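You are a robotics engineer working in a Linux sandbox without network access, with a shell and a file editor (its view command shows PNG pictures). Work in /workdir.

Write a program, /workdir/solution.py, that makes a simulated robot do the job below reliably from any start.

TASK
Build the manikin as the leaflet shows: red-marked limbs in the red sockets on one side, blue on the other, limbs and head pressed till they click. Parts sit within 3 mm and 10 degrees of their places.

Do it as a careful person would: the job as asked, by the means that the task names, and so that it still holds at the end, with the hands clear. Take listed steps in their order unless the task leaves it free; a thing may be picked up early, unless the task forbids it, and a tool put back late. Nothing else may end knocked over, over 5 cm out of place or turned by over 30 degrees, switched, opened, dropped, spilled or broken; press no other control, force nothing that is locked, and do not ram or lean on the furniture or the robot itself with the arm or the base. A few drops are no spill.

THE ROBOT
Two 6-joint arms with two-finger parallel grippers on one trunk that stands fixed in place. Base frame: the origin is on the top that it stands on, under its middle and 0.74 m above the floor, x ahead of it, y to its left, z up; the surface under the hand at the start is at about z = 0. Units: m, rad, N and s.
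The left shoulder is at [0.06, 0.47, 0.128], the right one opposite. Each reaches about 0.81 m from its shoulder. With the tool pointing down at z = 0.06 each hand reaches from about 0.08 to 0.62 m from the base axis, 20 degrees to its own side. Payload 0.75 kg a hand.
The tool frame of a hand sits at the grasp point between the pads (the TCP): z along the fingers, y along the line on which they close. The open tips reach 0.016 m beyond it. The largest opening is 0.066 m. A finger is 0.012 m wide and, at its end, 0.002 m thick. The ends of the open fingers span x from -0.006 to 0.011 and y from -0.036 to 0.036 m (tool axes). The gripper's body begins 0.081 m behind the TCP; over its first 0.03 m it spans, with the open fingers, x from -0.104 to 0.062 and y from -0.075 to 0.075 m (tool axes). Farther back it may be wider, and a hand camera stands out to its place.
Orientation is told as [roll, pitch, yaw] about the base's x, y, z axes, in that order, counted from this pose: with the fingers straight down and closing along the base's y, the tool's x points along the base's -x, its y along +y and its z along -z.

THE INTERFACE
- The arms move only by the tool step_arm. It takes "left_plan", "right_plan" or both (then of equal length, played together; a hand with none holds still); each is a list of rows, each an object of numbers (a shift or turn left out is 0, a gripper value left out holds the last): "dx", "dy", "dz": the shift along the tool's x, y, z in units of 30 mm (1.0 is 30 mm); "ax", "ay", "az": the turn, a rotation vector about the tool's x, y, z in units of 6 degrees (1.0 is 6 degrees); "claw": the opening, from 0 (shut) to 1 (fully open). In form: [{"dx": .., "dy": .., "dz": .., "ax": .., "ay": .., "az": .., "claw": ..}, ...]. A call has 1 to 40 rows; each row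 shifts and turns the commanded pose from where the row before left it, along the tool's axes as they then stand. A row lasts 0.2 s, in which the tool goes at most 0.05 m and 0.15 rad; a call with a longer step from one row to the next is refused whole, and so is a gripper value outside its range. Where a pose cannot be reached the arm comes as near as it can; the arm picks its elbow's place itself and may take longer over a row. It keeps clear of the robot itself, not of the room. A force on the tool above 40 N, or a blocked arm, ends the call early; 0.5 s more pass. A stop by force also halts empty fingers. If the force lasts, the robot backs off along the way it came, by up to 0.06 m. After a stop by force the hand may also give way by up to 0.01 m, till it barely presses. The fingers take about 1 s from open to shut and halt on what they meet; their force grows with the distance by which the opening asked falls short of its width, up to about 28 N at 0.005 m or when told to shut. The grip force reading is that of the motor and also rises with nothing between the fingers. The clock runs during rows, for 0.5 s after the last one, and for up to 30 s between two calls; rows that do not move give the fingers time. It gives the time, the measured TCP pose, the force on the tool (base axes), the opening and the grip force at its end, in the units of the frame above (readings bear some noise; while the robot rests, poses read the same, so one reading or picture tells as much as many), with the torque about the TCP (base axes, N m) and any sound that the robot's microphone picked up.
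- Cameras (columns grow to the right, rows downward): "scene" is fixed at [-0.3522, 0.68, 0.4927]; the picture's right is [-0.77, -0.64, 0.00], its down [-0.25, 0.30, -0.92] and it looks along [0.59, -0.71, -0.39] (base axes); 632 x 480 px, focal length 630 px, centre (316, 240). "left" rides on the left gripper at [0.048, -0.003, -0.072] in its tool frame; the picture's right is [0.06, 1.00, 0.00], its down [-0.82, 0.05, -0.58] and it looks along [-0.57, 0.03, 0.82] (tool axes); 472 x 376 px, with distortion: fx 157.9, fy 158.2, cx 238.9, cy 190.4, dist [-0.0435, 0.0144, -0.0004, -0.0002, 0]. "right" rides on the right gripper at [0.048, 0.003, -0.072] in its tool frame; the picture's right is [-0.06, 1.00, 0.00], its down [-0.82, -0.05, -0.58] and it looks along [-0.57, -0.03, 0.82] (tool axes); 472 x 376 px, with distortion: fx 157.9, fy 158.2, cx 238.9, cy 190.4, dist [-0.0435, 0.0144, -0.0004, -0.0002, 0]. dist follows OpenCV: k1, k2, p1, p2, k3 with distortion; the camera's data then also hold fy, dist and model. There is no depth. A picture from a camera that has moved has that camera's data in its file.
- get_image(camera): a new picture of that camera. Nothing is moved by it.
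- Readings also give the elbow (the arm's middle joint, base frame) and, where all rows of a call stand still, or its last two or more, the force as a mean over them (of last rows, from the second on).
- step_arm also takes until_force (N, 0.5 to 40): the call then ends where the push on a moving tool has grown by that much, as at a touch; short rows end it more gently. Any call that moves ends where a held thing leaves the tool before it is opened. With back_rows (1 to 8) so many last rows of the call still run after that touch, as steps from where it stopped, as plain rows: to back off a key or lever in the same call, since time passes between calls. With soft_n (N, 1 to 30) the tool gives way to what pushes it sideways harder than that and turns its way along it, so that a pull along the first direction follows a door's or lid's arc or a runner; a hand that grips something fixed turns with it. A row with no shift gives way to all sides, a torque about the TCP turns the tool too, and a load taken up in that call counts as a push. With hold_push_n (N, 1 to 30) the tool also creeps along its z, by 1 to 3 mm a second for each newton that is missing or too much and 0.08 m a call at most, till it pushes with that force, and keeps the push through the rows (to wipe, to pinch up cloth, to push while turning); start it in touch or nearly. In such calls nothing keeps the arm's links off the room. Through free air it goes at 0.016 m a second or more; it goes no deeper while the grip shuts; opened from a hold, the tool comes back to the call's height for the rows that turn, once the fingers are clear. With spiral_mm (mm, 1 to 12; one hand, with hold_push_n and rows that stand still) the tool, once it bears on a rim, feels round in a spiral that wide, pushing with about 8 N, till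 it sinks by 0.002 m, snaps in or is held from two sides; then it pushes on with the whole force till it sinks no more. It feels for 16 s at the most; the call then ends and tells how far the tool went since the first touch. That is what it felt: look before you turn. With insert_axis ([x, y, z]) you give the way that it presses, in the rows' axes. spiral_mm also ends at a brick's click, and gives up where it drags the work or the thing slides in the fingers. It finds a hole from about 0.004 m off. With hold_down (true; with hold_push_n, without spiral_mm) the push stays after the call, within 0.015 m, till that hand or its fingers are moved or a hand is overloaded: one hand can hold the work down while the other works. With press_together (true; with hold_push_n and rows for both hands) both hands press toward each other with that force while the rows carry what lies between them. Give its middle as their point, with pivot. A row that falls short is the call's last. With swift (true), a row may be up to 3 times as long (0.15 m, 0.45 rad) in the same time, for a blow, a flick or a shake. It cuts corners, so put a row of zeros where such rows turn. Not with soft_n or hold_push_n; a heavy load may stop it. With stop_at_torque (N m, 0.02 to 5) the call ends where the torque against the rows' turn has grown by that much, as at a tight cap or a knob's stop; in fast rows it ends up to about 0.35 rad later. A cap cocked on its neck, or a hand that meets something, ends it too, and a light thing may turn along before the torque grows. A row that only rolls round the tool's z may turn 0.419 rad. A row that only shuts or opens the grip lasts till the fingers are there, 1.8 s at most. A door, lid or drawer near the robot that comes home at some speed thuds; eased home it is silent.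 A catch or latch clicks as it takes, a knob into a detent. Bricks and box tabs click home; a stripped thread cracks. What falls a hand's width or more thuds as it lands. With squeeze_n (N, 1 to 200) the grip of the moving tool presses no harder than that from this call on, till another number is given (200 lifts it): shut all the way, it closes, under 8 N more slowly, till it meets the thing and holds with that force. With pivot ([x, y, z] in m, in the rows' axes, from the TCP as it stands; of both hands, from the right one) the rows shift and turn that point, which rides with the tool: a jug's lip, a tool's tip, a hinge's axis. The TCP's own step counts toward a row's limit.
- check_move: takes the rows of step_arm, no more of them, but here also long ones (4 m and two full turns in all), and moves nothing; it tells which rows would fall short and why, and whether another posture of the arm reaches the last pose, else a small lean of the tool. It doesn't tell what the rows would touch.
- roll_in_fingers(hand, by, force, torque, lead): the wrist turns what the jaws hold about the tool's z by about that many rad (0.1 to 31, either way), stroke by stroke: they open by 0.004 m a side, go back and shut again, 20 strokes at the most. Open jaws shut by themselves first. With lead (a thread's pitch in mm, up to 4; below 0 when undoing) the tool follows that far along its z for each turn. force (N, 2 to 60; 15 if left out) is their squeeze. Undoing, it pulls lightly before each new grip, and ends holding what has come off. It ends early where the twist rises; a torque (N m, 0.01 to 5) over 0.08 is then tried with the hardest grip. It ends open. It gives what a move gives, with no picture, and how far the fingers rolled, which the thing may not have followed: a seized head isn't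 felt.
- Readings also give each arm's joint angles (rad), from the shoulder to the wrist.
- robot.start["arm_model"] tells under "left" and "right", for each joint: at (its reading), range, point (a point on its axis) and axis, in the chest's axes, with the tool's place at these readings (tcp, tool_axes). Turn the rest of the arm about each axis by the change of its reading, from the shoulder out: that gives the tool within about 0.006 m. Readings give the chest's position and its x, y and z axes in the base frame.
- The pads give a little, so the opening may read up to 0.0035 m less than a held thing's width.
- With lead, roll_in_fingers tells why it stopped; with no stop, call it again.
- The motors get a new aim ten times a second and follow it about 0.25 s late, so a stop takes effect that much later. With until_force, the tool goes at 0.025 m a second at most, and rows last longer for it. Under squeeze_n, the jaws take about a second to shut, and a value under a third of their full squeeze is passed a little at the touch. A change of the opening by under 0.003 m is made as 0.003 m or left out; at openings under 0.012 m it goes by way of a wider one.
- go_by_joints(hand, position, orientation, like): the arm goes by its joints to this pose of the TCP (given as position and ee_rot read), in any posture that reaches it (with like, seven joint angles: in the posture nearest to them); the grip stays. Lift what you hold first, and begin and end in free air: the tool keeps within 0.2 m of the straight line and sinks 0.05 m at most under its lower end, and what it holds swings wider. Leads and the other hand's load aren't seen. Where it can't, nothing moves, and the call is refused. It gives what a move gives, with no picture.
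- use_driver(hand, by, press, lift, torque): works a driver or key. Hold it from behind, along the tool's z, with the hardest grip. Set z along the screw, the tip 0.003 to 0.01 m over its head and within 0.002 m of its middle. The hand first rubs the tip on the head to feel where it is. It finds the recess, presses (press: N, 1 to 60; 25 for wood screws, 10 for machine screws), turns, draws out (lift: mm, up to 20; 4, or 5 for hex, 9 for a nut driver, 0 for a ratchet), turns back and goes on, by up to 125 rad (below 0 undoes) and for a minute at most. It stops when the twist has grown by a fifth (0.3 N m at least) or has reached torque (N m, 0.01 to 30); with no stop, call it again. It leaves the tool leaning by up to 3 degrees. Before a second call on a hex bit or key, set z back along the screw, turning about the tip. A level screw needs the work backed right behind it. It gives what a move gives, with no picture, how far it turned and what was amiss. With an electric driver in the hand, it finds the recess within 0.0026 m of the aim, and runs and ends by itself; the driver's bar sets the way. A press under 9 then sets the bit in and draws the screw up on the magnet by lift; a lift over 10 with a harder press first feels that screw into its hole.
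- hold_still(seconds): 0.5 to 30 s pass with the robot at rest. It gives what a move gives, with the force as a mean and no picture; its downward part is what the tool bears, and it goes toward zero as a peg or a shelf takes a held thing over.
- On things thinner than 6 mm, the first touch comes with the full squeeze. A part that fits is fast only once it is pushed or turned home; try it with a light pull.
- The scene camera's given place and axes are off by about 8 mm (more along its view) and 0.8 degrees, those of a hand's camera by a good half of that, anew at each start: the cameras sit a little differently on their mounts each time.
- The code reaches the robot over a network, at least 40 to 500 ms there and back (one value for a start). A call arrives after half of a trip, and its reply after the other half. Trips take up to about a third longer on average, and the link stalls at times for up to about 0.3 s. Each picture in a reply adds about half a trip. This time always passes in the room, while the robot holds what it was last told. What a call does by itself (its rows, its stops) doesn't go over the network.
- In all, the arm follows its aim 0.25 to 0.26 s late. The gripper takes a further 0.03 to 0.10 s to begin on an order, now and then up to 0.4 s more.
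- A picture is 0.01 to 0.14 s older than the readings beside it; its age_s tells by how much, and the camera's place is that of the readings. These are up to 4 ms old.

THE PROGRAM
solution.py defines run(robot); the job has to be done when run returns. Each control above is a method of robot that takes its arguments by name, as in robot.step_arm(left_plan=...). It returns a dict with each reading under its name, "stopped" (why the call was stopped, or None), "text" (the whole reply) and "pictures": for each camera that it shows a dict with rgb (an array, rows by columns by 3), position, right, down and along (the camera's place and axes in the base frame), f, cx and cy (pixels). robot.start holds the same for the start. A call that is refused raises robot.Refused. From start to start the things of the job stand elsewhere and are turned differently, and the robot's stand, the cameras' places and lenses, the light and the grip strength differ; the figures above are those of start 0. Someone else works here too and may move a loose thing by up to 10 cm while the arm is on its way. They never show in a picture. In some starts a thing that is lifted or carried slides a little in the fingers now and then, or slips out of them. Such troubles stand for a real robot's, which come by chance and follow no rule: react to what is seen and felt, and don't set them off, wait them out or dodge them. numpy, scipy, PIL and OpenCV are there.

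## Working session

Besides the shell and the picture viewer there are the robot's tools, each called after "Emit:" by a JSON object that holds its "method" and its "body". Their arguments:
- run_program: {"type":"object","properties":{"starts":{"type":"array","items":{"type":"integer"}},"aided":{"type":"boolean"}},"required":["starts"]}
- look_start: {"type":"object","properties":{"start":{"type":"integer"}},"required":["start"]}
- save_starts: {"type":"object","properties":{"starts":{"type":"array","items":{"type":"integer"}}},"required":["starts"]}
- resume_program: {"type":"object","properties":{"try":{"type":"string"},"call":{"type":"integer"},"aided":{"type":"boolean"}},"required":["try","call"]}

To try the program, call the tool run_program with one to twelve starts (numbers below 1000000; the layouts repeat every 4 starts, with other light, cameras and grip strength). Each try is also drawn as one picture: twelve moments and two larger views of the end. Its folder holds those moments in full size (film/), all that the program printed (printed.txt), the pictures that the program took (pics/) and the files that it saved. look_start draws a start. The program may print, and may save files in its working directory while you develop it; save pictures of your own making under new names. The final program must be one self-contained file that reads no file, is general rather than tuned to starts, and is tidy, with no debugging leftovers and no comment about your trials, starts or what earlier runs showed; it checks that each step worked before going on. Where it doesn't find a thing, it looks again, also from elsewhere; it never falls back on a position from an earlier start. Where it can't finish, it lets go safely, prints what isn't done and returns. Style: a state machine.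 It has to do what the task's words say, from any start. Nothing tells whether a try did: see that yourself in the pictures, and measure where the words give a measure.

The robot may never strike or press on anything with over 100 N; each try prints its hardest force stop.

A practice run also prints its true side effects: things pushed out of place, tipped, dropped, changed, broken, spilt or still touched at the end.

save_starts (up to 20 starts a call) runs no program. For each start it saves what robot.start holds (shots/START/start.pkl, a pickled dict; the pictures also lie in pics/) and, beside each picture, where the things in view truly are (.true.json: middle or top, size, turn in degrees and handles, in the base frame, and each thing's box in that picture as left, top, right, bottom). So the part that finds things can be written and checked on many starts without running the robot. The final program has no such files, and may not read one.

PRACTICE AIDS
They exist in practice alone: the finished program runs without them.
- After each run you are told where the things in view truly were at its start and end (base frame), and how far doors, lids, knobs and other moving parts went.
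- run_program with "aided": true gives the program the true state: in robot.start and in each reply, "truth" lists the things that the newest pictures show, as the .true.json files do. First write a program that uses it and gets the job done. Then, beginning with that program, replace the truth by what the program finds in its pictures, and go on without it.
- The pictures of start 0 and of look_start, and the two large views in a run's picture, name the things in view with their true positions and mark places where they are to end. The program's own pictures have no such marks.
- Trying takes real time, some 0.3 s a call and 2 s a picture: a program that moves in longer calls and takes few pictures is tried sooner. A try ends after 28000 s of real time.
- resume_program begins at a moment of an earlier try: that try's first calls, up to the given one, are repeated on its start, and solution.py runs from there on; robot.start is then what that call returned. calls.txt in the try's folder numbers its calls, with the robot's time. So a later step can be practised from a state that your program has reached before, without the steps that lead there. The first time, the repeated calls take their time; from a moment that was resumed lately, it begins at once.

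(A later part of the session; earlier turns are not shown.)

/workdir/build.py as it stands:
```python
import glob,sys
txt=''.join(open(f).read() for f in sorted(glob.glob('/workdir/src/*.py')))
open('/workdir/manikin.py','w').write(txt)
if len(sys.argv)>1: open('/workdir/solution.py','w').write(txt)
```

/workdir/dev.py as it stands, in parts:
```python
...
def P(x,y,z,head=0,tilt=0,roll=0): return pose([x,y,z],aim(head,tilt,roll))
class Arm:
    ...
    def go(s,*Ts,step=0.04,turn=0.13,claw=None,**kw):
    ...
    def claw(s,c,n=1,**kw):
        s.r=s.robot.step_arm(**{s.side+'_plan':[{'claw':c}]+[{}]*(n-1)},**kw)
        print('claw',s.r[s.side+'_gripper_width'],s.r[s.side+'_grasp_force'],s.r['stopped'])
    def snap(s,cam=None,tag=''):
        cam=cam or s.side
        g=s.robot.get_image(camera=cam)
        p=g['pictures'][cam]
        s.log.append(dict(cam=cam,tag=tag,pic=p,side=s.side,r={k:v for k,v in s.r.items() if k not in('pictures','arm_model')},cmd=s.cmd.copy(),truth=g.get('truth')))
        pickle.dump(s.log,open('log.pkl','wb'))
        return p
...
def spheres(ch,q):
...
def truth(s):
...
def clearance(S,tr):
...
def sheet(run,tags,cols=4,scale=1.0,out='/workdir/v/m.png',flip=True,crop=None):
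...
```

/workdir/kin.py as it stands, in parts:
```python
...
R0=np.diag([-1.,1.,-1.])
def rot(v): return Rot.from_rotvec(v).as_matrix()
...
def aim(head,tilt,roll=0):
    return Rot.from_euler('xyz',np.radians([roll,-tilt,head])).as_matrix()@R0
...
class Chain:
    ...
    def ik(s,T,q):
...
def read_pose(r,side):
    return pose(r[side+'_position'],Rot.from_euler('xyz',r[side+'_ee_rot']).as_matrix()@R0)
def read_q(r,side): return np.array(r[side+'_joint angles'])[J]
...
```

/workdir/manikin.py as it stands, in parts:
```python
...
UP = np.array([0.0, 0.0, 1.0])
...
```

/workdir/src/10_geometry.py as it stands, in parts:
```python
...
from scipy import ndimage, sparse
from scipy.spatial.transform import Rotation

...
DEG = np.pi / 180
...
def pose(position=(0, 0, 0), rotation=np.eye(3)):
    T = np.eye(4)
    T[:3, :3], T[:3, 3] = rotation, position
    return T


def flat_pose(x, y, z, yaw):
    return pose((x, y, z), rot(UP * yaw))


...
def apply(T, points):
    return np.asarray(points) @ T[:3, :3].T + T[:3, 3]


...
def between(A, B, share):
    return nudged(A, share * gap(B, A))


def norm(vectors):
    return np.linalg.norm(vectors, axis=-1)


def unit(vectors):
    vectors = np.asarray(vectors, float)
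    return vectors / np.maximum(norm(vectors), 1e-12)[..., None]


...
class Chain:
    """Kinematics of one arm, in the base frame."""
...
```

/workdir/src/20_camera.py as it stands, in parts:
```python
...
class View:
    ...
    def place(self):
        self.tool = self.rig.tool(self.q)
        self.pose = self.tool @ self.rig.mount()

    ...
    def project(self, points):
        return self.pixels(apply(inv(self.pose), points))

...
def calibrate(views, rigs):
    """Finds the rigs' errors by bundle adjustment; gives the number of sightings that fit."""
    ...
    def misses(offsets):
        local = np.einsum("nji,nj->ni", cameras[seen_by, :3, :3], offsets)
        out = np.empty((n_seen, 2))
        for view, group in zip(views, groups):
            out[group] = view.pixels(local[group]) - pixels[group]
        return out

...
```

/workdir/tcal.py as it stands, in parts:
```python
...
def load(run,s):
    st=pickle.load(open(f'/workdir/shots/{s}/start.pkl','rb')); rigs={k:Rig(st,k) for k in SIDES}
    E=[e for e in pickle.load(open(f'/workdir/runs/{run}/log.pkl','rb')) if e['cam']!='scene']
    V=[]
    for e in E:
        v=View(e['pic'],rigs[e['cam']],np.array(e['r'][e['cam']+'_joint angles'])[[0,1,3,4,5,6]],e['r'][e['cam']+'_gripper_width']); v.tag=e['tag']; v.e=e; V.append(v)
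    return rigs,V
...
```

```bash
cd /workdir
cat > ex3.py <<'EOF'
from dev import *
def path_ok(ch,q,A,B,tr,m=0.02):
    for t in np.linspace(0,1,14)[1:]:
        q=ch.ik(between(A,B,t),q)
        if q is None or q[4]<0.2 or q[2]<0.3 or q[2]>2.6: return None
        S=spheres(ch,q)
        if clearance(S,tr)[0]<m or (np.linalg.norm(S[:,:2],axis=1)-S[:,3]-0.05*(S[:,2]<0.12)).min()<0.035: return None
    return q
def gen(side,targets,seed,start=2):
    rng=np.random.default_rng(seed); st=pickle.load(open(f'/workdir/shots/{start}/start.pkl','rb')); ch=Chain(st,side); q=read_q(st,side); A=read_pose(st,side); tr=truth(start); out=[]
    sy=.47 if side=='left' else -.47
    for name,p,d,n,els in targets:
        got=[]
        for tries in range(400):
            if len(got)>=n: break
            az=np.arctan2(p[1]-sy,p[0]-.06)+np.radians(rng.uniform(-120,120)); el=np.radians(rng.uniform(*els))
            v=np.array([np.cos(az)*np.cos(el),np.sin(az)*np.cos(el),-np.sin(el)])
            if any(v@g>np.cos(np.radians(28-tries/25)) for g in got): continue
            R=aim(np.degrees(az),90-np.degrees(el)-rng.uniform(10,25)); T=pose(np.array(p)-d*rng.uniform(1,1.3)*v-R@[.048,0,-.072],R)
            if ch.ik(T,q) is None or clearance(spheres(ch,ch.ik(T,q)),tr)[0]<0.022: continue
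            A2=A.copy();A2[2,3]=max(.27,A[2,3]);T2=T.copy();T2[2,3]=max(.27,T[2,3])
            for way in([T],[A2,T2,T]):
                q1=q;a=A
                for b in way:
                    q1=path_ok(ch,q1,a,b,tr) if q1 is not None else None; a=b
                if q1 is not None: out.append((f'{name}{side[0]}{len(got)}',way));got.append(v);q=q1;A=T;break
        print(side,name,len(got),flush=True)
    return out
if __name__=='__main__':
    import sys
    if sys.argv[1]=='l':
        o=gen('left',[('rarm',(.24,.31,.14),.15,9,(0,70)),('sleg',(.206,.203,.09),.16,8,(5,60)),('sfoot',(.2,.205,.04),.15,3,(15,50)),('chest',(.016,.186,.03),.14,6,(15,85)),('waist',(.105,.062,.01),.12,4,(20,85)),('pelvis',(.111,-.026,.016),.13,4,(20,85)),('base',(.24,-.018,.02),.17,3,(20,70)),('tip',(.24,-.018,.28),.13,3,(0,60))],1)
    else:
        o=gen('right',[('harm',(.2,-.29,.09),.15,9,(5,70)),('bleg',(.232,-.179,.09),.16,8,(5,60)),('bfoot',(.225,-.18,.04),.15,3,(15,50)),('head',(.032,-.23,.02),.12,4,(15,80)),('neck',(.025,-.164,.008),.12,4,(20,80)),('pelvis',(.111,-.026,.016),.13,3,(20,85)),('base',(.24,-.018,.02),.17,3,(20,70)),('collar',(.24,-.018,.17),.13,2,(0,40)),('tip',(.24,-.018,.28),.13,3,(0,60))],2)
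    pickle.dump(o,open(f'ex3{sys.argv[1]}.pkl','wb'))
EOF
export OMP_NUM_THREADS=1 OPENBLAS_NUM_THREADS=1; python3 ex3.py l > v/l.txt & python3 ex3.py r > v/r.txt; wait; cat v/l.txt v/r.txt | tr '\n' ';'
cat > solution.py <<'EOF'
import sys; sys.path.insert(0,'/workdir')
from dev import *
def run(robot):
    sys.stdout=open('out.txt','w')
    log=[]; l=Arm(robot,'left',log); r=Arm(robot,'right',log)
    for a,f,sy in((l,'l',1),(r,'r',-1)):
        a.cmd=pose(a.cmd[:3,3]+[0,0,.005],R0)
        for tag,way in pickle.load(open(f'/workdir/ex3{f}.pkl','rb')):
            a.go(*way); a.go(way[-1]); a.snap(tag=tag)
        T=a.cmd.copy(); T[2,3]=.36
        a.go(T,P(.3,.4*sy,.34,-50*sy,20))
    # the right camera looks at the left gripper
    G=np.array([.25,.03,.43])
    l.go(P(.25,.15,.40,-70,60)); r.go(P(.25,-.2,.40,70,60))
    k=0
    for claw in(1,.4):
      for T in(P(.25,.07,.40,-90,60),P(.25,.07,.40,-30,45),P(.25,.07,.40,-120,60),P(.25,.06,.40,-90,90)@pose([0,0,0],rot([0,0,1.57]))):
        l.go(T,claw=claw); l.go(T)
        for V in(P(.25,-.03,.42,90,85),P(.17,0,.44,50,80),P(.22,-.01,.50,75,55)):
            r.go(V); r.go(V); r.snap(tag=f'g{k}'); log[-1]['other']={k:v for k,v in l.r.items() if k.startswith('left')}; k+=1
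        l.snap(tag=f'own{k}')
    for c in(0,.2,.6,.8): l.claw(c,3); l.snap(tag=f'c{c}')
    sys.stdout.flush()
EOF
```

```text
left rarm 9;left sleg 8;left sfoot 3;left chest 6;left waist 4;left pelvis 2;left base 3;left tip 3;right harm 9;right bleg 8;right bfoot 3;right head 4;right neck 4;right pelvis 3;right base 3;right collar 2;right tip 3;
```

Emit:
{"method": "run_program", "body": {"starts": [2]}}

```text
start 2: the program ran to its end; ended at 465 s after 339 calls; force stops 0; side effects: none; picture: runs/007_start2/film.png
truly, at the start (base frame, m): manikin stand middle [0.24, -0.018, 0.149], turned -97.0 degrees; manikin pelvis middle [0.111, -0.026, 0.016], turned -107.0 degrees; manikin waist ball middle [0.105, 0.062, 0.009], turned -103.0 degrees; manikin chest middle [0.016, 0.186, 0.029], turned -102.0 degrees; manikin neck middle [0.025, -0.164, 0.008], turned -94.0 degrees; straight manikin leg middle [0.206, 0.203, 0.084], turned -107.0 degrees; bent manikin leg middle [0.232, -0.179, 0.084], turned -103.0 degrees; raised manikin arm middle [0.242, 0.313, 0.15], turned -107.0 degrees; hanging manikin arm middle [0.197, -0.297, 0.07], turned -103.0 degrees; manikin head middle [0.032, -0.23, 0.02], turned -91.0 degrees; limb holder middle [0.222, 0.245, 0.053], turned -107.0 degrees; limb holder middle [0.218, -0.235, 0.053], turned -103.0 degrees; leaflet middle [0.443, 0.067, 0.133], turned -92.0 degrees
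truly, at the end (base frame, m): manikin stand middle [0.24, -0.018, 0.149], turned -97.0 degrees; manikin pelvis middle [0.111, -0.026, 0.016], turned -107.0 degrees; manikin waist ball middle [0.105, 0.062, 0.009], turned -103.0 degrees; manikin chest middle [0.016, 0.186, 0.029], turned -102.0 degrees; manikin neck middle [0.025, -0.164, 0.008], turned -94.0 degrees; straight manikin leg middle [0.206, 0.203, 0.084], turned -107.0 degrees; bent manikin leg middle [0.232, -0.179, 0.084], turned -103.0 degrees; raised manikin arm middle [0.242, 0.313, 0.15], turned -107.0 degrees; hanging manikin arm middle [0.197, -0.297, 0.07], turned -103.0 degrees; manikin head middle [0.032, -0.23, 0.02], turned -91.0 degrees; leaflet middle [0.443, 0.067, 0.133], turned -92.0 degrees
```

```bash
cd /workdir; grep -v "None$" runs/007_start2/out.txt | cut -c1-200 | head; python3 -c "
from dev import *
sheet('007_start2',['g0','g1','g2','g3','g4','g5','g6','g7','g9','g10','g11','g13'],cols=4,scale=1.0)"
```

```text
    ['left hand out of reach, approached as far as the arm can: row 1 (row 1: the arm is stretched; short by 0.032 m and 0.0 rad)']
    ["right hand out of reach, approached as far as the arm can: row 3 (row 3: the arm can't take that pose from this posture; short by 0.005 m and 0.035 rad)"]
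    ["left hand out of reach, approached as far as the arm can: row 3 (row 3: the arm would meet the robot's body; short by 0.0 m and 0.122 rad)"]
    ['left hand out of reach, approached as far as the arm can: row 5 (row 5: the arm is stretched; short by 0.001 m and 0.122 rad)']
    ["left hand out of reach, approached as far as the arm can: row 4 (row 4: the arm would meet the robot's body; short by 0.001 m and 0.105 rad)"]
left t 413.3 at [-0.0695 -0.0097  0.4044] err [-319.5  -79.7    4.4] [ -4.9502  -3.9445 -87.3503] F [2.0, -14.9, 10.6] w 0.0261 stopped in row 5 (left hand): the arm was blocked (hand on the robot's b
    ['left hand out of reach, approached as far as the arm can: row 5 (row 5: the arm is stretched; short by 0.001 m and 0.087 rad)', 'stops so far: 1', "stopped in row 5 (left hand): the arm was bloc
    ['stops so far: 1']
    ['stops so far: 1']
    ['stops so far: 1']
```

View /workdir/v/m.png

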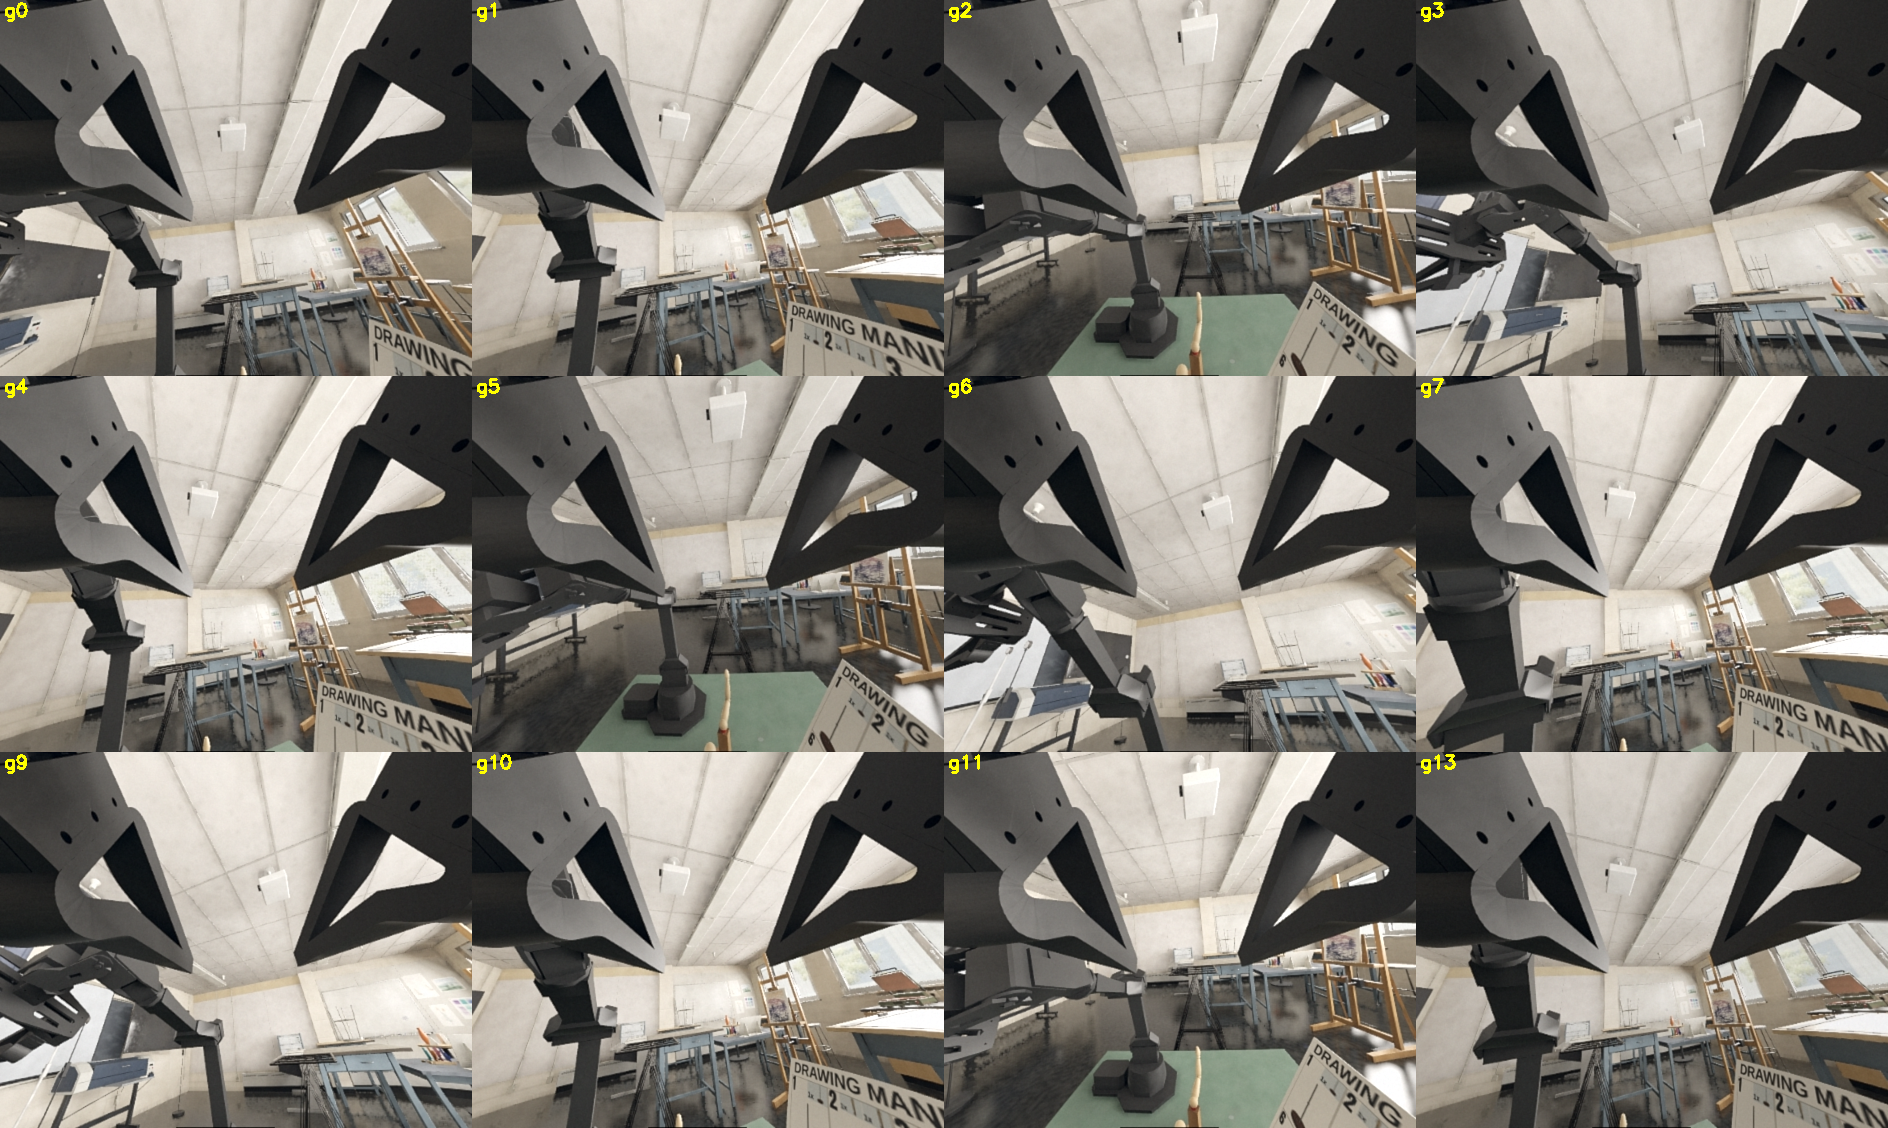

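```bash
cd /workdir; awk '{print NR": "$0}' runs/007_start2/out.txt | grep -B2 -A2 "out of reach" | cut -c1-170 | head -40; python3 - <<'EOF'
import re
for i,l in enumerate(open('/workdir/runs/007_start2/out.txt')):
    m=re.search(r'err \[(.*?)\] \[(.*?)\]',l)
    if m and i<170 and i%8==0: print(i,l[:14],m.group(1),'|',m.group(2))
EOF
```

```text
76: left t 170.7 at [ 0.2536 -0.0022  0.3129] err [-1.3746 -2.3168 -9.6456] [1.7218 0.7872 0.0561] F [-7.5, 10.4, -6.2] w 0.0661 None
77: left t 171.9 at [ 0.253  -0.0019  0.3184] err [ -47.  -401.9  -21.6] [ -6.2889   1.5681 -79.8641] F [-2.5, 2.5, -0.4] w 0.0661 None
78:     ['left hand out of reach, approached as far as the arm can: row 1 (row 1: the arm is stretched; short by 0.032 m and 0.0 rad)']
79: right t 174.7 at [ 0.1943 -0.3109  0.162 ] err [-1.0715 -2.1281 -3.5448] [-0.7033  0.555  -0.5821] F [4.1, 2.4, 3.1] w 0.0661 None
80: right t 175.6 at [ 0.194  -0.3109  0.1616] err [-1.3715 -2.1281 -3.9448] [-0.6478  0.5409 -0.5819] F [3.8, 2.4, 2.7] w 0.0661 None
--
163: right t 371.2 at [ 0.2524 -0.0299  0.4062] err [  2.4   0.1 -13.8] [-1.4224  0.7211 -0.0198] F [-3.1, -6.2, -2.1] w 0.0661 None
164: right t 372.9 at [ 0.2182 -0.0114  0.4091] err [ 48.2 -11.4 -30.9] [ 0.6268  0.6154 22.1764] F [3.8, 3.5, -0.7] w 0.0661 None
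165:     ["right hand out of reach, approached as far as the arm can: row 3 (row 3: the arm can't take that pose from this posture; short by 0.005 m and 0.035 rad)"]
166: right t 373.7 at [ 0.2184 -0.0115  0.4092] err [ 48.4 -11.5 -30.8] [ 0.3697  0.2097 22.1038] F [2.3, 3.1, -1.2] w 0.0661 None
167: right t 375.7 at [ 0.2647 -0.0051  0.4771] err [ 44.7   4.9 -22.9] [ 1.3687 -0.3216 21.8412] F [-6.9, -9.5, -11.5] w 0.0661 None
168: right t 376.6 at [ 0.264  -0.0056  0.4775] err [ 44.    4.4 -22.5] [ 1.3229 -0.153  22.3072] F [-8.7, -10.2, -13.7] w 0.0661 None
169: left t 378.3 at [-0.071  -0.0117  0.3979] err [-321.   -81.7   -2.1] [ -21.0115    1.2295 -126.3133] F [2.5, -11.4, 6.6] w 0.0661 None
170:     ["left hand out of reach, approached as far as the arm can: row 3 (row 3: the arm would meet the robot's body; short by 0.0 m and 0.122 rad)"]
171: left t 379.2 at [-0.071  -0.0117  0.3979] err [-321.   -81.7   -2.1] [ -21.0115    1.2295 -126.3133] F [2.2, -11.3, 6.2] w 0.0661 None
172: right t 380.8 at [ 0.3007 -0.01    0.4024] err [ 50.7  20.  -17.6] [ 1.443  -0.7879 22.0573] F [0.5, 1.7, 3.5] w 0.0661 None
--
177: right t 387.8 at [ 0.264  -0.0055  0.479 ] err [ 44.    4.5 -21. ] [ 1.6069 -0.2334 22.4409] F [-8.5, -9.8, -13.6] w 0.0661 None
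178: left t 390.1 at [-0.0746 -0.0074  0.4034] err [-324.6  -77.4    3.4] [ -7.5015   1.2072 -64.9164] F [-0.9, 5.9, -1.2] w 0.0661 None
179:     ['left hand out of reach, approached as far as the arm can: row 5 (row 5: the arm is stretched; short by 0.001 m and 0.122 rad)']
180: left t 390.9 at [-0.0746 -0.0072  0.4036] err [-324.6  -77.2    3.6] [ -7.5534   1.2012 -65.0428] F [-0.7, 5.5, -2.1] w 0.0661 None
181: right t 392.6 at [ 0.2996 -0.0092  0.4031] err [ 49.6  20.8 -16.9] [ 1.5624 -0.7652 22.1717] F [-0.3, 2.2, 4.0] w 0.0661 None
--
186: right t 399.7 at [ 0.2637 -0.0042  0.4788] err [ 43.7   5.8 -21.2] [ 1.4913 -0.2284 22.2694] F [-8.7, -9.7, -13.1] w 0.0661 None
187: left t 401.7 at [-0.0731 -0.012   0.3988] err [-323.1  -72.    -1.2] [ 56.9355  34.3627 -60.5415] F [2.5, -14.8, 8.1] w 0.0661 None
188:     ["left hand out of reach, approached as far as the arm can: row 4 (row 4: the arm would meet the robot's body; short by 0.001 m and 0.105 rad)"]
189: left t 402.6 at [-0.073  -0.0121  0.3988] err [-323.   -72.1   -1.2] [ 56.858   34.392  -60.5472] F [2.5, -12.8, 7.6] w 0.0661 None
190: right t 404.3 at [ 0.2994 -0.0098  0.4043] err [ 49.4  20.2 -15.7] [ 1.44   -0.647  22.1087] F [0.1, 1.5, 4.2] w 0.0661 None
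--
195: right t 411.1 at [ 0.2651 -0.0036  0.4789] err [ 45.1   6.4 -21.1] [ 1.6413 -0.6473 22.5118] F [-8.7, -10.5, -12.7] w 0.0661 None
196: left t 413.3 at [-0.0695 -0.0097  0.4044] err [-319.5  -79.7    4.4] [ -4.9502  -3.9445 -87.3503] F [2.0, -14.9, 10.6] w 0.0261 stopped in row 5 (left hand): the arm
197:     ['left hand out of reach, approached as far as the arm can: row 5 (row 5: the arm is stretched; short by 0.001 m and 0.087 rad)', 'stops so far: 1', "stopped in 
198: left t 414.1 at [-0.0691 -0.0108  0.4034] err [-319.1  -80.8    3.4] [ -4.8886  -3.9156 -87.1079] F [1.1, -15.6, 10.1] w 0.0261 None
199:     ['stops so far: 1']
--
211:     ['stops so far: 1']
212: left t 424.2 at [-0.068  -0.011   0.4026] err [-318.   -81.     2.6] [ -22.0187   -2.4334 -145.4215] F [2.2, -15.1, 10.0] w 0.0261 None
213:     ["left hand out of reach, approached as far as the arm can: row 1 (row 1: the arm would meet the robot's body; short by 0.0 m and 0.087 rad)", 'stops so far: 1']
214: left t 425.0 at [-0.0679 -0.0113  0.4022] err [-317.9  -81.3    2.2] [ -21.9838   -2.4311 -145.2431] F [1.9, -15.2, 10.1] w 0.0261 None
215:     ['stops so far: 1']
0 left t 2.4 at   0.9204  0.2562 -0.8578 | 0.8523 0.8816 0.0857
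8 left t 22.9 at  0.1891  1.0332 -1.4479 |  0.654   0.3313 -0.0384
16 left t 38.4 at -0.0319  2.1447 -1.4258 |  0.9572  0.4339 -0.3296
24 left t 52.5 at -0.3914  1.5195 -0.3375 | 0.7986 0.2054 0.0845
32 left t 69.6 at -0.2989  1.1465 -4.0895 | 1.4003 0.2618 0.0586
40 left t 83.4 at  1.9372  6.8283 -6.7312 |  1.335  -0.3204 -0.7492
48 left t 101.2 a -0.4148  5.6991 -5.8994 |  1.2817 -0.439   0.0811
56 left t 125.8 a -1.9349  0.3059 -4.7605 |  0.8195  0.0628 -0.0121
64 left t 148.3 a -0.8082  6.2315 -9.9277 |  1.5246  0.3213 -0.1452
72 left t 165.3 a  -0.4097  -1.0638 -12.0345 |  1.7248  0.6221 -0.5169
80 right t 177.8  -1.1976 -3.5788 -6.2045 | -0.6406  0.0814  0.2142
88 right t 196.6  -1.9943 -1.8063 -0.4936 | -0.4674 -0.2317  0.2226
96 right t 212.3  -3.1793 -2.4146 -6.4023 | -0.6383  0.8079 -0.0928
104 right t 229.5  -3.8398 -2.5211 -7.9146 | -1.1535  0.0667  0.0969
112 right t 250.4  -3.7535 -2.3705 -6.1674 | -1.3469  0.2301  0.269 
120 right t 270.5   2.437  -3.986  -4.9922 | -1.0019 -0.2965  0.1151
128 right t 295.9  -2.6453 -1.8936 -1.333  | -0.4516 -0.1073  0.5499
136 right t 317.0   0.1443 -0.3046 -1.9775 | -0.5502  0.1486  0.1877
144 right t 341.9  -0.0073 -1.1741 -4.7473 | -0.5939  0.4991 -0.0835
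152 right t 354.8   -0.0916   2.1904 -10.1602 | -1.6443  0.6004  0.3559
160 left t 368.7 a -323.8  -77.8    1.7 |  -5.4833   0.8543 -78.9139
168 left t 378.3 a -321.   -81.7   -2.1 |  -21.0115    1.2295 -126.3133
```

```bash
cd /workdir
cat > mod.py <<'EOF'
from tcal import *
import dev
def loadcal(runs,s=2):
    cal=pickle.load(open(f'/workdir/cal{s}.pkl','rb')); out=[]
    for run in runs:
        rigs,V=load(run,s)
        for k,r in rigs.items(): r.errors=cal[k][0]
        for v in V: v.place()
        out+=V
    return out
def look(v,target,half,n=400,grid=None,up=UP):
    """virtual pinhole view centred on target, half = half width in m at the target"""
    z=unit(np.array(target)-v.pose[:3,3]); x=unit(np.cross(z,up)); y=np.cross(z,x)
    return plane(v,target,x,y,half,half,n/2/half,grid)
def plane(v,o,ex,ey,hx,hy,ppm,grid=None):
    a,b=np.meshgrid((np.arange(int(2*hx*ppm))+.5)/ppm-hx,(np.arange(int(2*hy*ppm))+.5)/ppm-hy)
    p=v.project(np.array(o)+a[...,None]*ex+b[...,None]*ey).astype(np.float32)
    im=cv2.remap(v.rgb[...,::-1].copy(),p[...,0],p[...,1],cv2.INTER_CUBIC)
    if grid: drawgrid(im,hx,hy,ppm,grid)
    cv2.putText(im,getattr(v,'tag',''),(2,12),0,.45,(0,255,255),1)
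    return im
def drawgrid(im,hx,hy,ppm,grid):
    for i in range(-30,31):
        for j in range(-30,31):
            cv2.circle(im,(int((hx+i*grid)*ppm),int((hy+j*grid)*ppm)),1 if i and j else 2,(255,255,0) if i%5 and j%5 else (255,0,255),-1)
def tile(ims,cols,out='/workdir/v/m.png'):
    ims=list(ims)
    while len(ims)%cols: ims.append(ims[0]*0)
    cv2.imwrite(out,np.vstack([np.hstack(ims[i:i+cols]) for i in range(0,len(ims),cols)]))
EOF
python3 - <<'EOF'
from mod import *
V=loadcal(['007_start2']); D={v.tag:v for v in V}
ims=[look(v,(.24,.312,.145),.08,310) for v in V if v.tag.startswith('rarm')]+[look(v,(.2,-.29,.085),.08,310) for v in V if v.tag.startswith('harm')]
ims+=[look(v,(.206,.203,.085),.09,310) for v in V if v.tag.startswith('sleg')][:6]+[look(v,(.232,-.179,.085),.09,310) for v in V if v.tag.startswith('bleg')][:6]
tile(ims,6)
EOF
```

```text
(no output)
```

View /workdir/v/m.png

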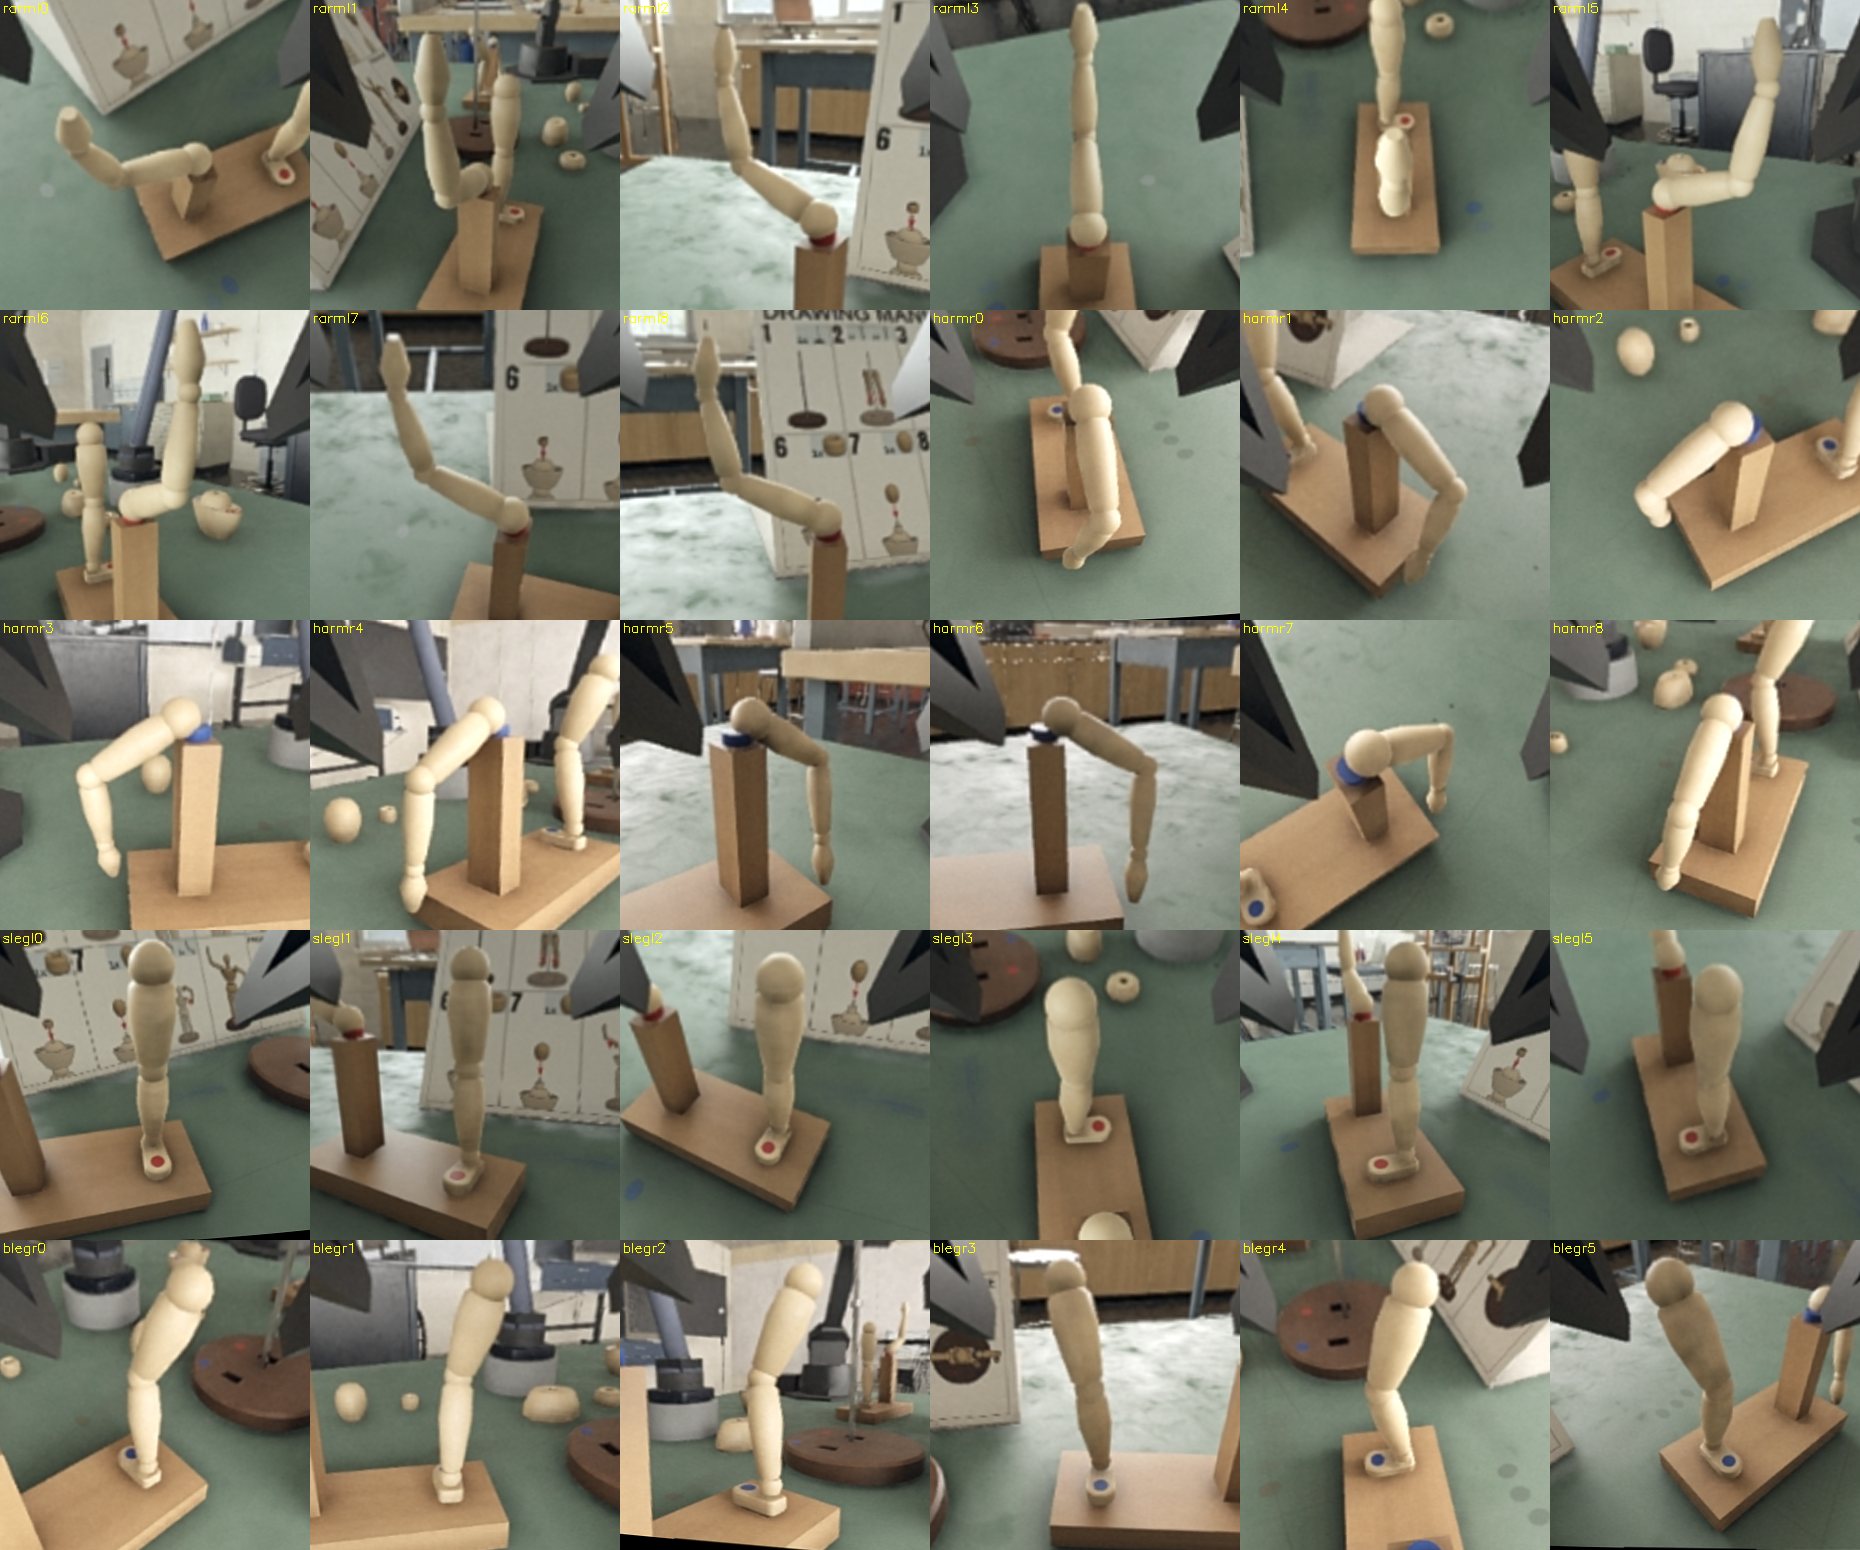

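```bash
cd /workdir; python3 - <<'EOF'
from mod import *
V=loadcal(['007_start2','004_start2']); D={v.tag:v for v in V}
S=flat_pose(.24,-.018,0,-97*DEG); ex,ey=S[:3,0],S[:3,1]
ims=[plane(D[t],(.24,-.018,.02),ex,-ey,.075,.075,3100,.01) for t in('basel0','basel1','baser0','baser1')]
tile(ims,4,'v/a.png')
ims=[look(v,p,h,232) for n,p,h in(('chest',(.016,.186,.03),.05),('waist',(.105,.062,.009),.025),('pelvis',(.111,-.026,.016),.04),('head',(.032,-.23,.02),.03),('neck',(.025,-.164,.008),.02),('tip',(.24,-.018,.285),.025),('collar',(.24,-.018,.165),.025)) for v in V if v.tag.startswith(n)]
tile(ims,8,'v/b.png')
a=cv2.imread('v/a.png');b=cv2.imread('v/b.png');cv2.imwrite('v/m.png',np.vstack([a[:,:b.shape[1]],b]))
EOF
```

```text
(no output)
```

View /workdir/v/m.png

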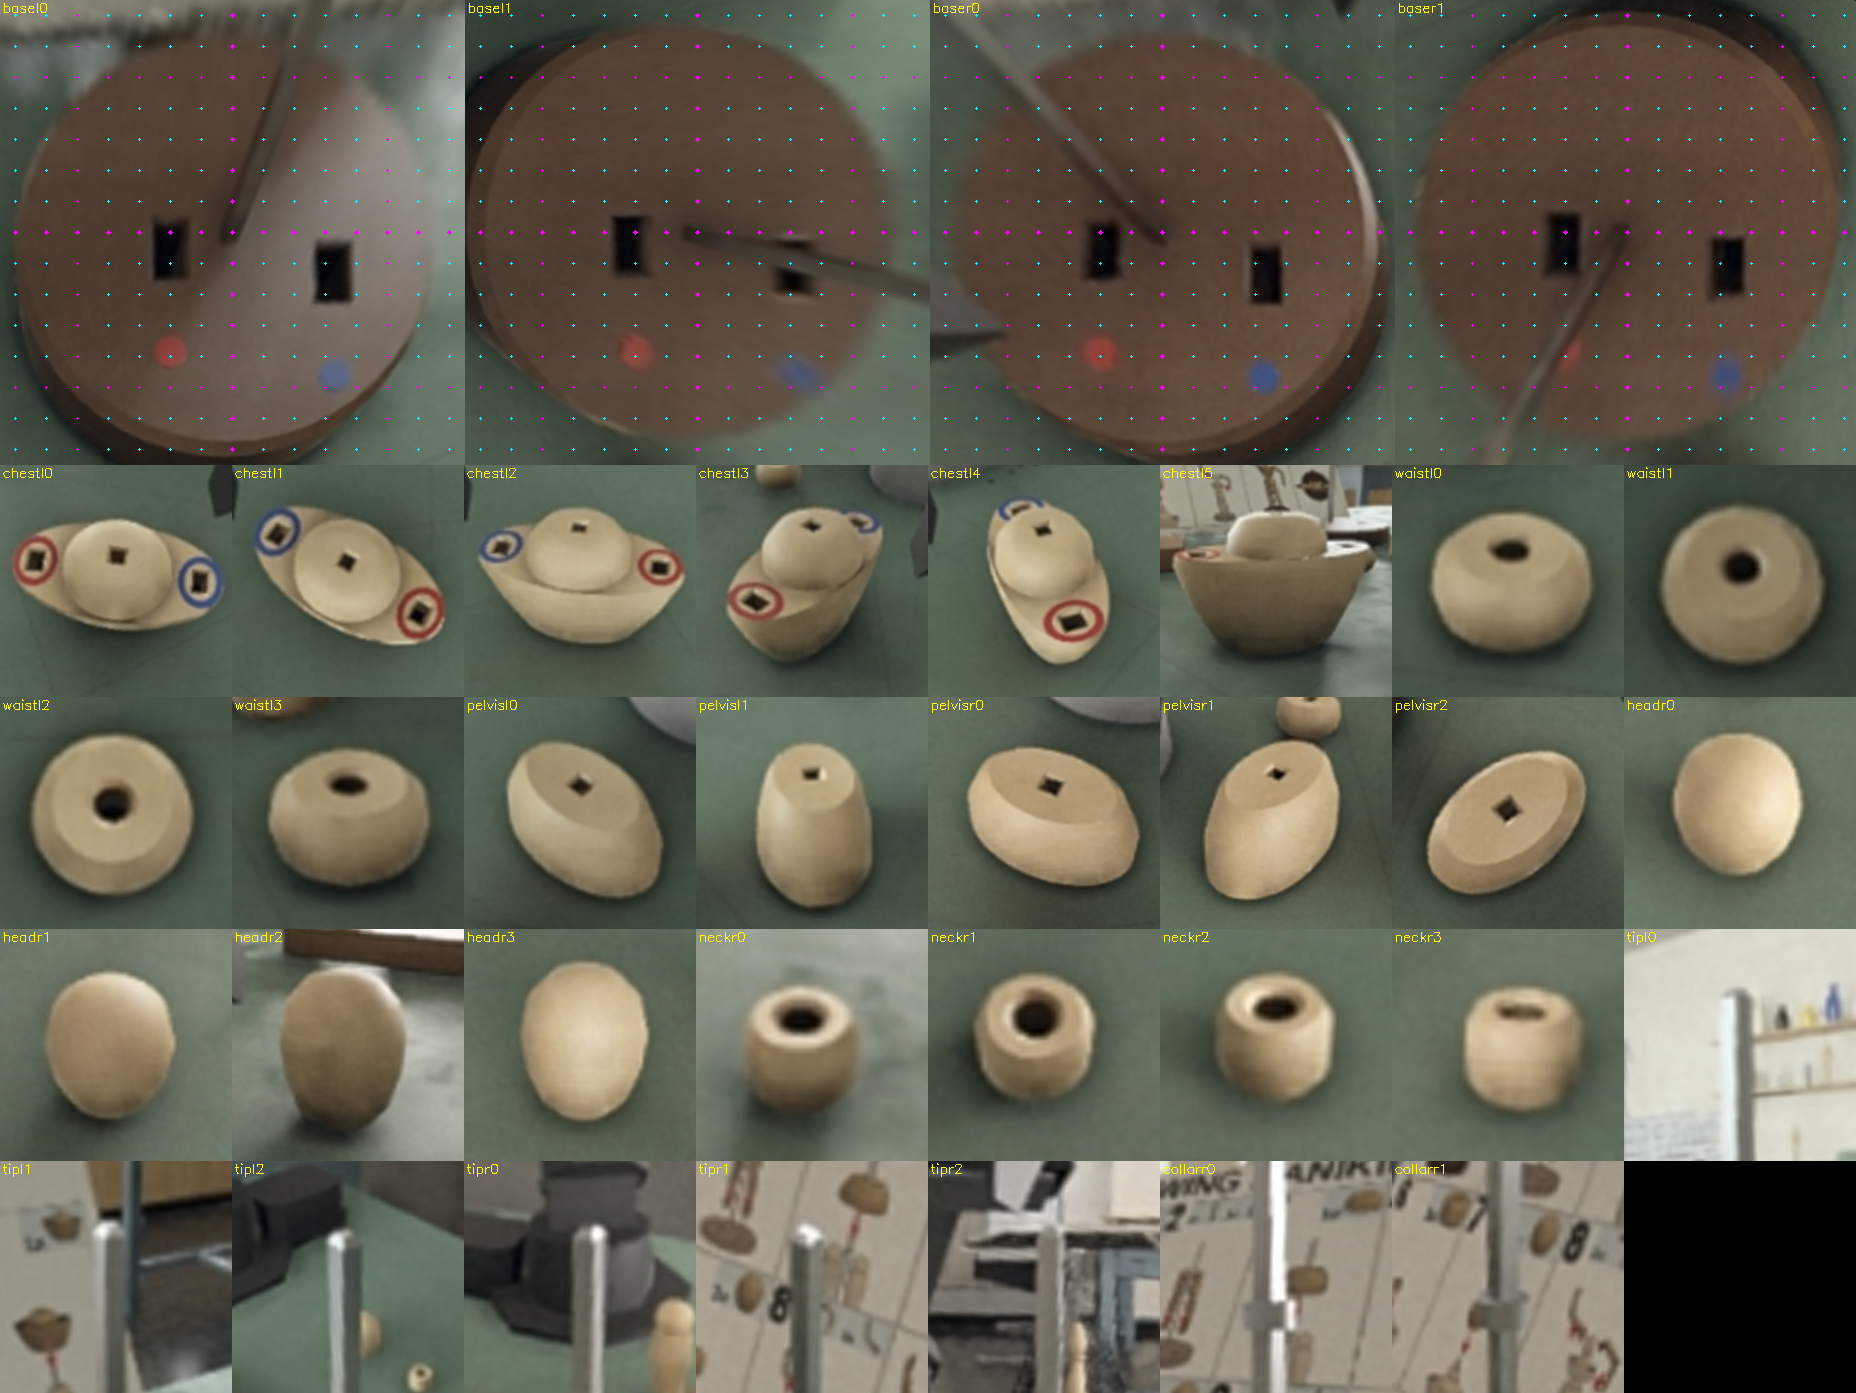

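```bash
cd /workdir
cat > src/15_shapes.py <<'EOF'


# ---------------------------------------------------------------- convex solids

class Solid:
    """A convex body of one material."""

    def __init__(self, vertices, material):
        self.vertices, self.material = np.asarray(vertices, float), material
        hull = ConvexHull(self.vertices)
        self.facets = hull.equations
        self.planes = self.facets[np.unique(self.facets.round(6), axis=0, return_index=True)[1]]
        this, corner = np.nonzero(hull.neighbors > np.arange(len(self.facets))[:, None])
        self.edge_facets = np.c_[this, hull.neighbors[this, corner]]
        self.edges = np.c_[hull.simplices[this, (corner + 1) % 3], hull.simplices[this, (corner + 2) % 3]]
        self.middle = (self.vertices.min(0) + self.vertices.max(0)) / 2
        self.radius = norm(self.vertices - self.middle).max()

    def distance(self, points):
        """A lower bound of the distance of each point; below zero inside."""
        return (points @ self.planes[:, :3].T + self.planes[:, 3]).max(-1)

    def outline(self, eye, spacing):
        """Points on the outline seen from the eye, an angle of spacing apart, with outward normals."""
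        front = (self.facets[:, :3] @ eye + self.facets[:, 3] > 0)[self.edge_facets]
        ends = self.edges[front[:, 0] != front[:, 1]]
        a, b = self.vertices[ends[:, 0]], self.vertices[ends[:, 1]]
        normals = np.cross(unit(a - eye), unit(b - eye))
        spans = norm(normals) / spacing
        normals = unit(normals) * np.sign((normals * (a - self.vertices.mean(0))).sum(1))[:, None]
        total = np.cumsum(spans)
        marks = np.arange(0.5, spans.sum())
        k = np.searchsorted(total, marks)
        share = ((total[k] - marks) / spans[k])[:, None]
        return a[k] + share * (b[k] - a[k]), normals[k]

    def entry(self, eye, directions):
        """How far each unit ray from the eye runs till it enters; infinite if it misses."""
        out = np.full(len(directions), np.inf)
        near = np.flatnonzero(norm(np.cross(directions, self.middle - eye)) < self.radius)
        if len(near):
            slope = directions[near] @ self.planes[:, :3].T + 1e-12
            run = -(self.planes[:, :3] @ eye + self.planes[:, 3]) / slope
            enter, leave = np.where(slope < 0, run, 0).max(1), np.where(slope > 0, run, np.inf).min(1)
            out[near] = np.where(enter < leave, enter, np.inf)
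        return out

    def surface(self, spacing):
        """Points that cover the surface."""
        a, b = self.vertices[self.edges[:, 0]], self.vertices[self.edges[:, 1]]
        shares = np.linspace(0, 1, int(norm(b - a).max() / spacing) + 2)[:, None, None]
        axes = [np.arange(low, high + spacing, spacing) for low, high in zip(self.vertices.min(0), self.vertices.max(0))]
        grid = np.stack(np.meshgrid(*axes), -1).reshape(-1, 3)
        heights = grid @ self.planes[:, :3].T + self.planes[:, 3]
        depth = heights.max(1)
        skin = (grid - depth[:, None] * self.planes[heights.argmax(1), :3])[(depth <= 0) & (depth > -spacing)]
        points = np.vstack([(a + shares * (b - a)).reshape(-1, 3), skin])
        return points[np.unique(np.round(points / spacing), axis=0, return_index=True)[1]]


def loft(rings, at=(0, 0, 0), sides=24):
    """Vertices of a stack of ellipses, each given as (z, radius) or (z, x radius, y radius)."""
    turn = np.arange(sides) * 2 * np.pi / sides
    return np.vstack([np.c_[ring[1] * np.cos(turn), ring[-1] * np.sin(turn), np.full(sides, ring[0])]
                      for ring in rings]) + at


def block(slices, at=(0, 0, 0)):
    """Vertices of a stack of rectangles, each given as (z, half length in x, half length in y)."""
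    return np.array([(i * x, j * y, z) for z, x, y in slices for i in (-1, 1) for j in (-1, 1)], float) + at


def ball(centre, radius):
    return loft([(radius * np.sin(a), radius * np.cos(a)) for a in np.linspace(-80, 80, 9) * DEG], centre, 18)


def barrel(start, end, rings):
    """Vertices of a loft along the line from start to end; a ring's z is its share of that line."""
    line = np.subtract(end, start)
    z = unit(line)
    x = unit(np.cross([0, 1, 0], z))
    body = loft([(ring[0] * norm(line), *ring[1:]) for ring in rings], sides=18)
    return body @ np.array([x, np.cross(z, x), z]) + start
EOF
sed -i 's/^from scipy.spatial.transform import Rotation/from scipy.spatial import ConvexHull\nfrom scipy.spatial.transform import Rotation/' src/10_geometry.py; python3 build.py; python3 - <<'EOF'
from mod import *
V=loadcal(['007_start2','004_start2']); D={v.tag:v for v in V}
HL=flat_pose(.222,.245,0,-107*DEG); HR=flat_pose(.218,-.235,0,-103*DEG)
def sl(t,H,c,ax,hx=.045): return plane(D[t],apply(H,c),H[:3,ax],-UP,hx,.075,4000,.01)
ims=[sl('slegl1',HL,(.045,0,.09),0,.025),sl('slegl4',HL,(.045,0,.09),1,.035),sl('blegr3',HR,(-.045,-.003,.09),0,.035),sl('blegr2',HR,(-.05,0,.09),1,.035),sl('rarml8',HL,(-.075,0,.15),0,.05),sl('harmr6',HR,(.075,0,.07),0,.05)]
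cv2.imwrite('v/m.png',np.hstack(ims)); print([i.shape for i in ims])
EOF
```

```text
[(600, 200, 3), (600, 280, 3), (600, 280, 3), (600, 280, 3), (600, 400, 3), (600, 400, 3)]
```

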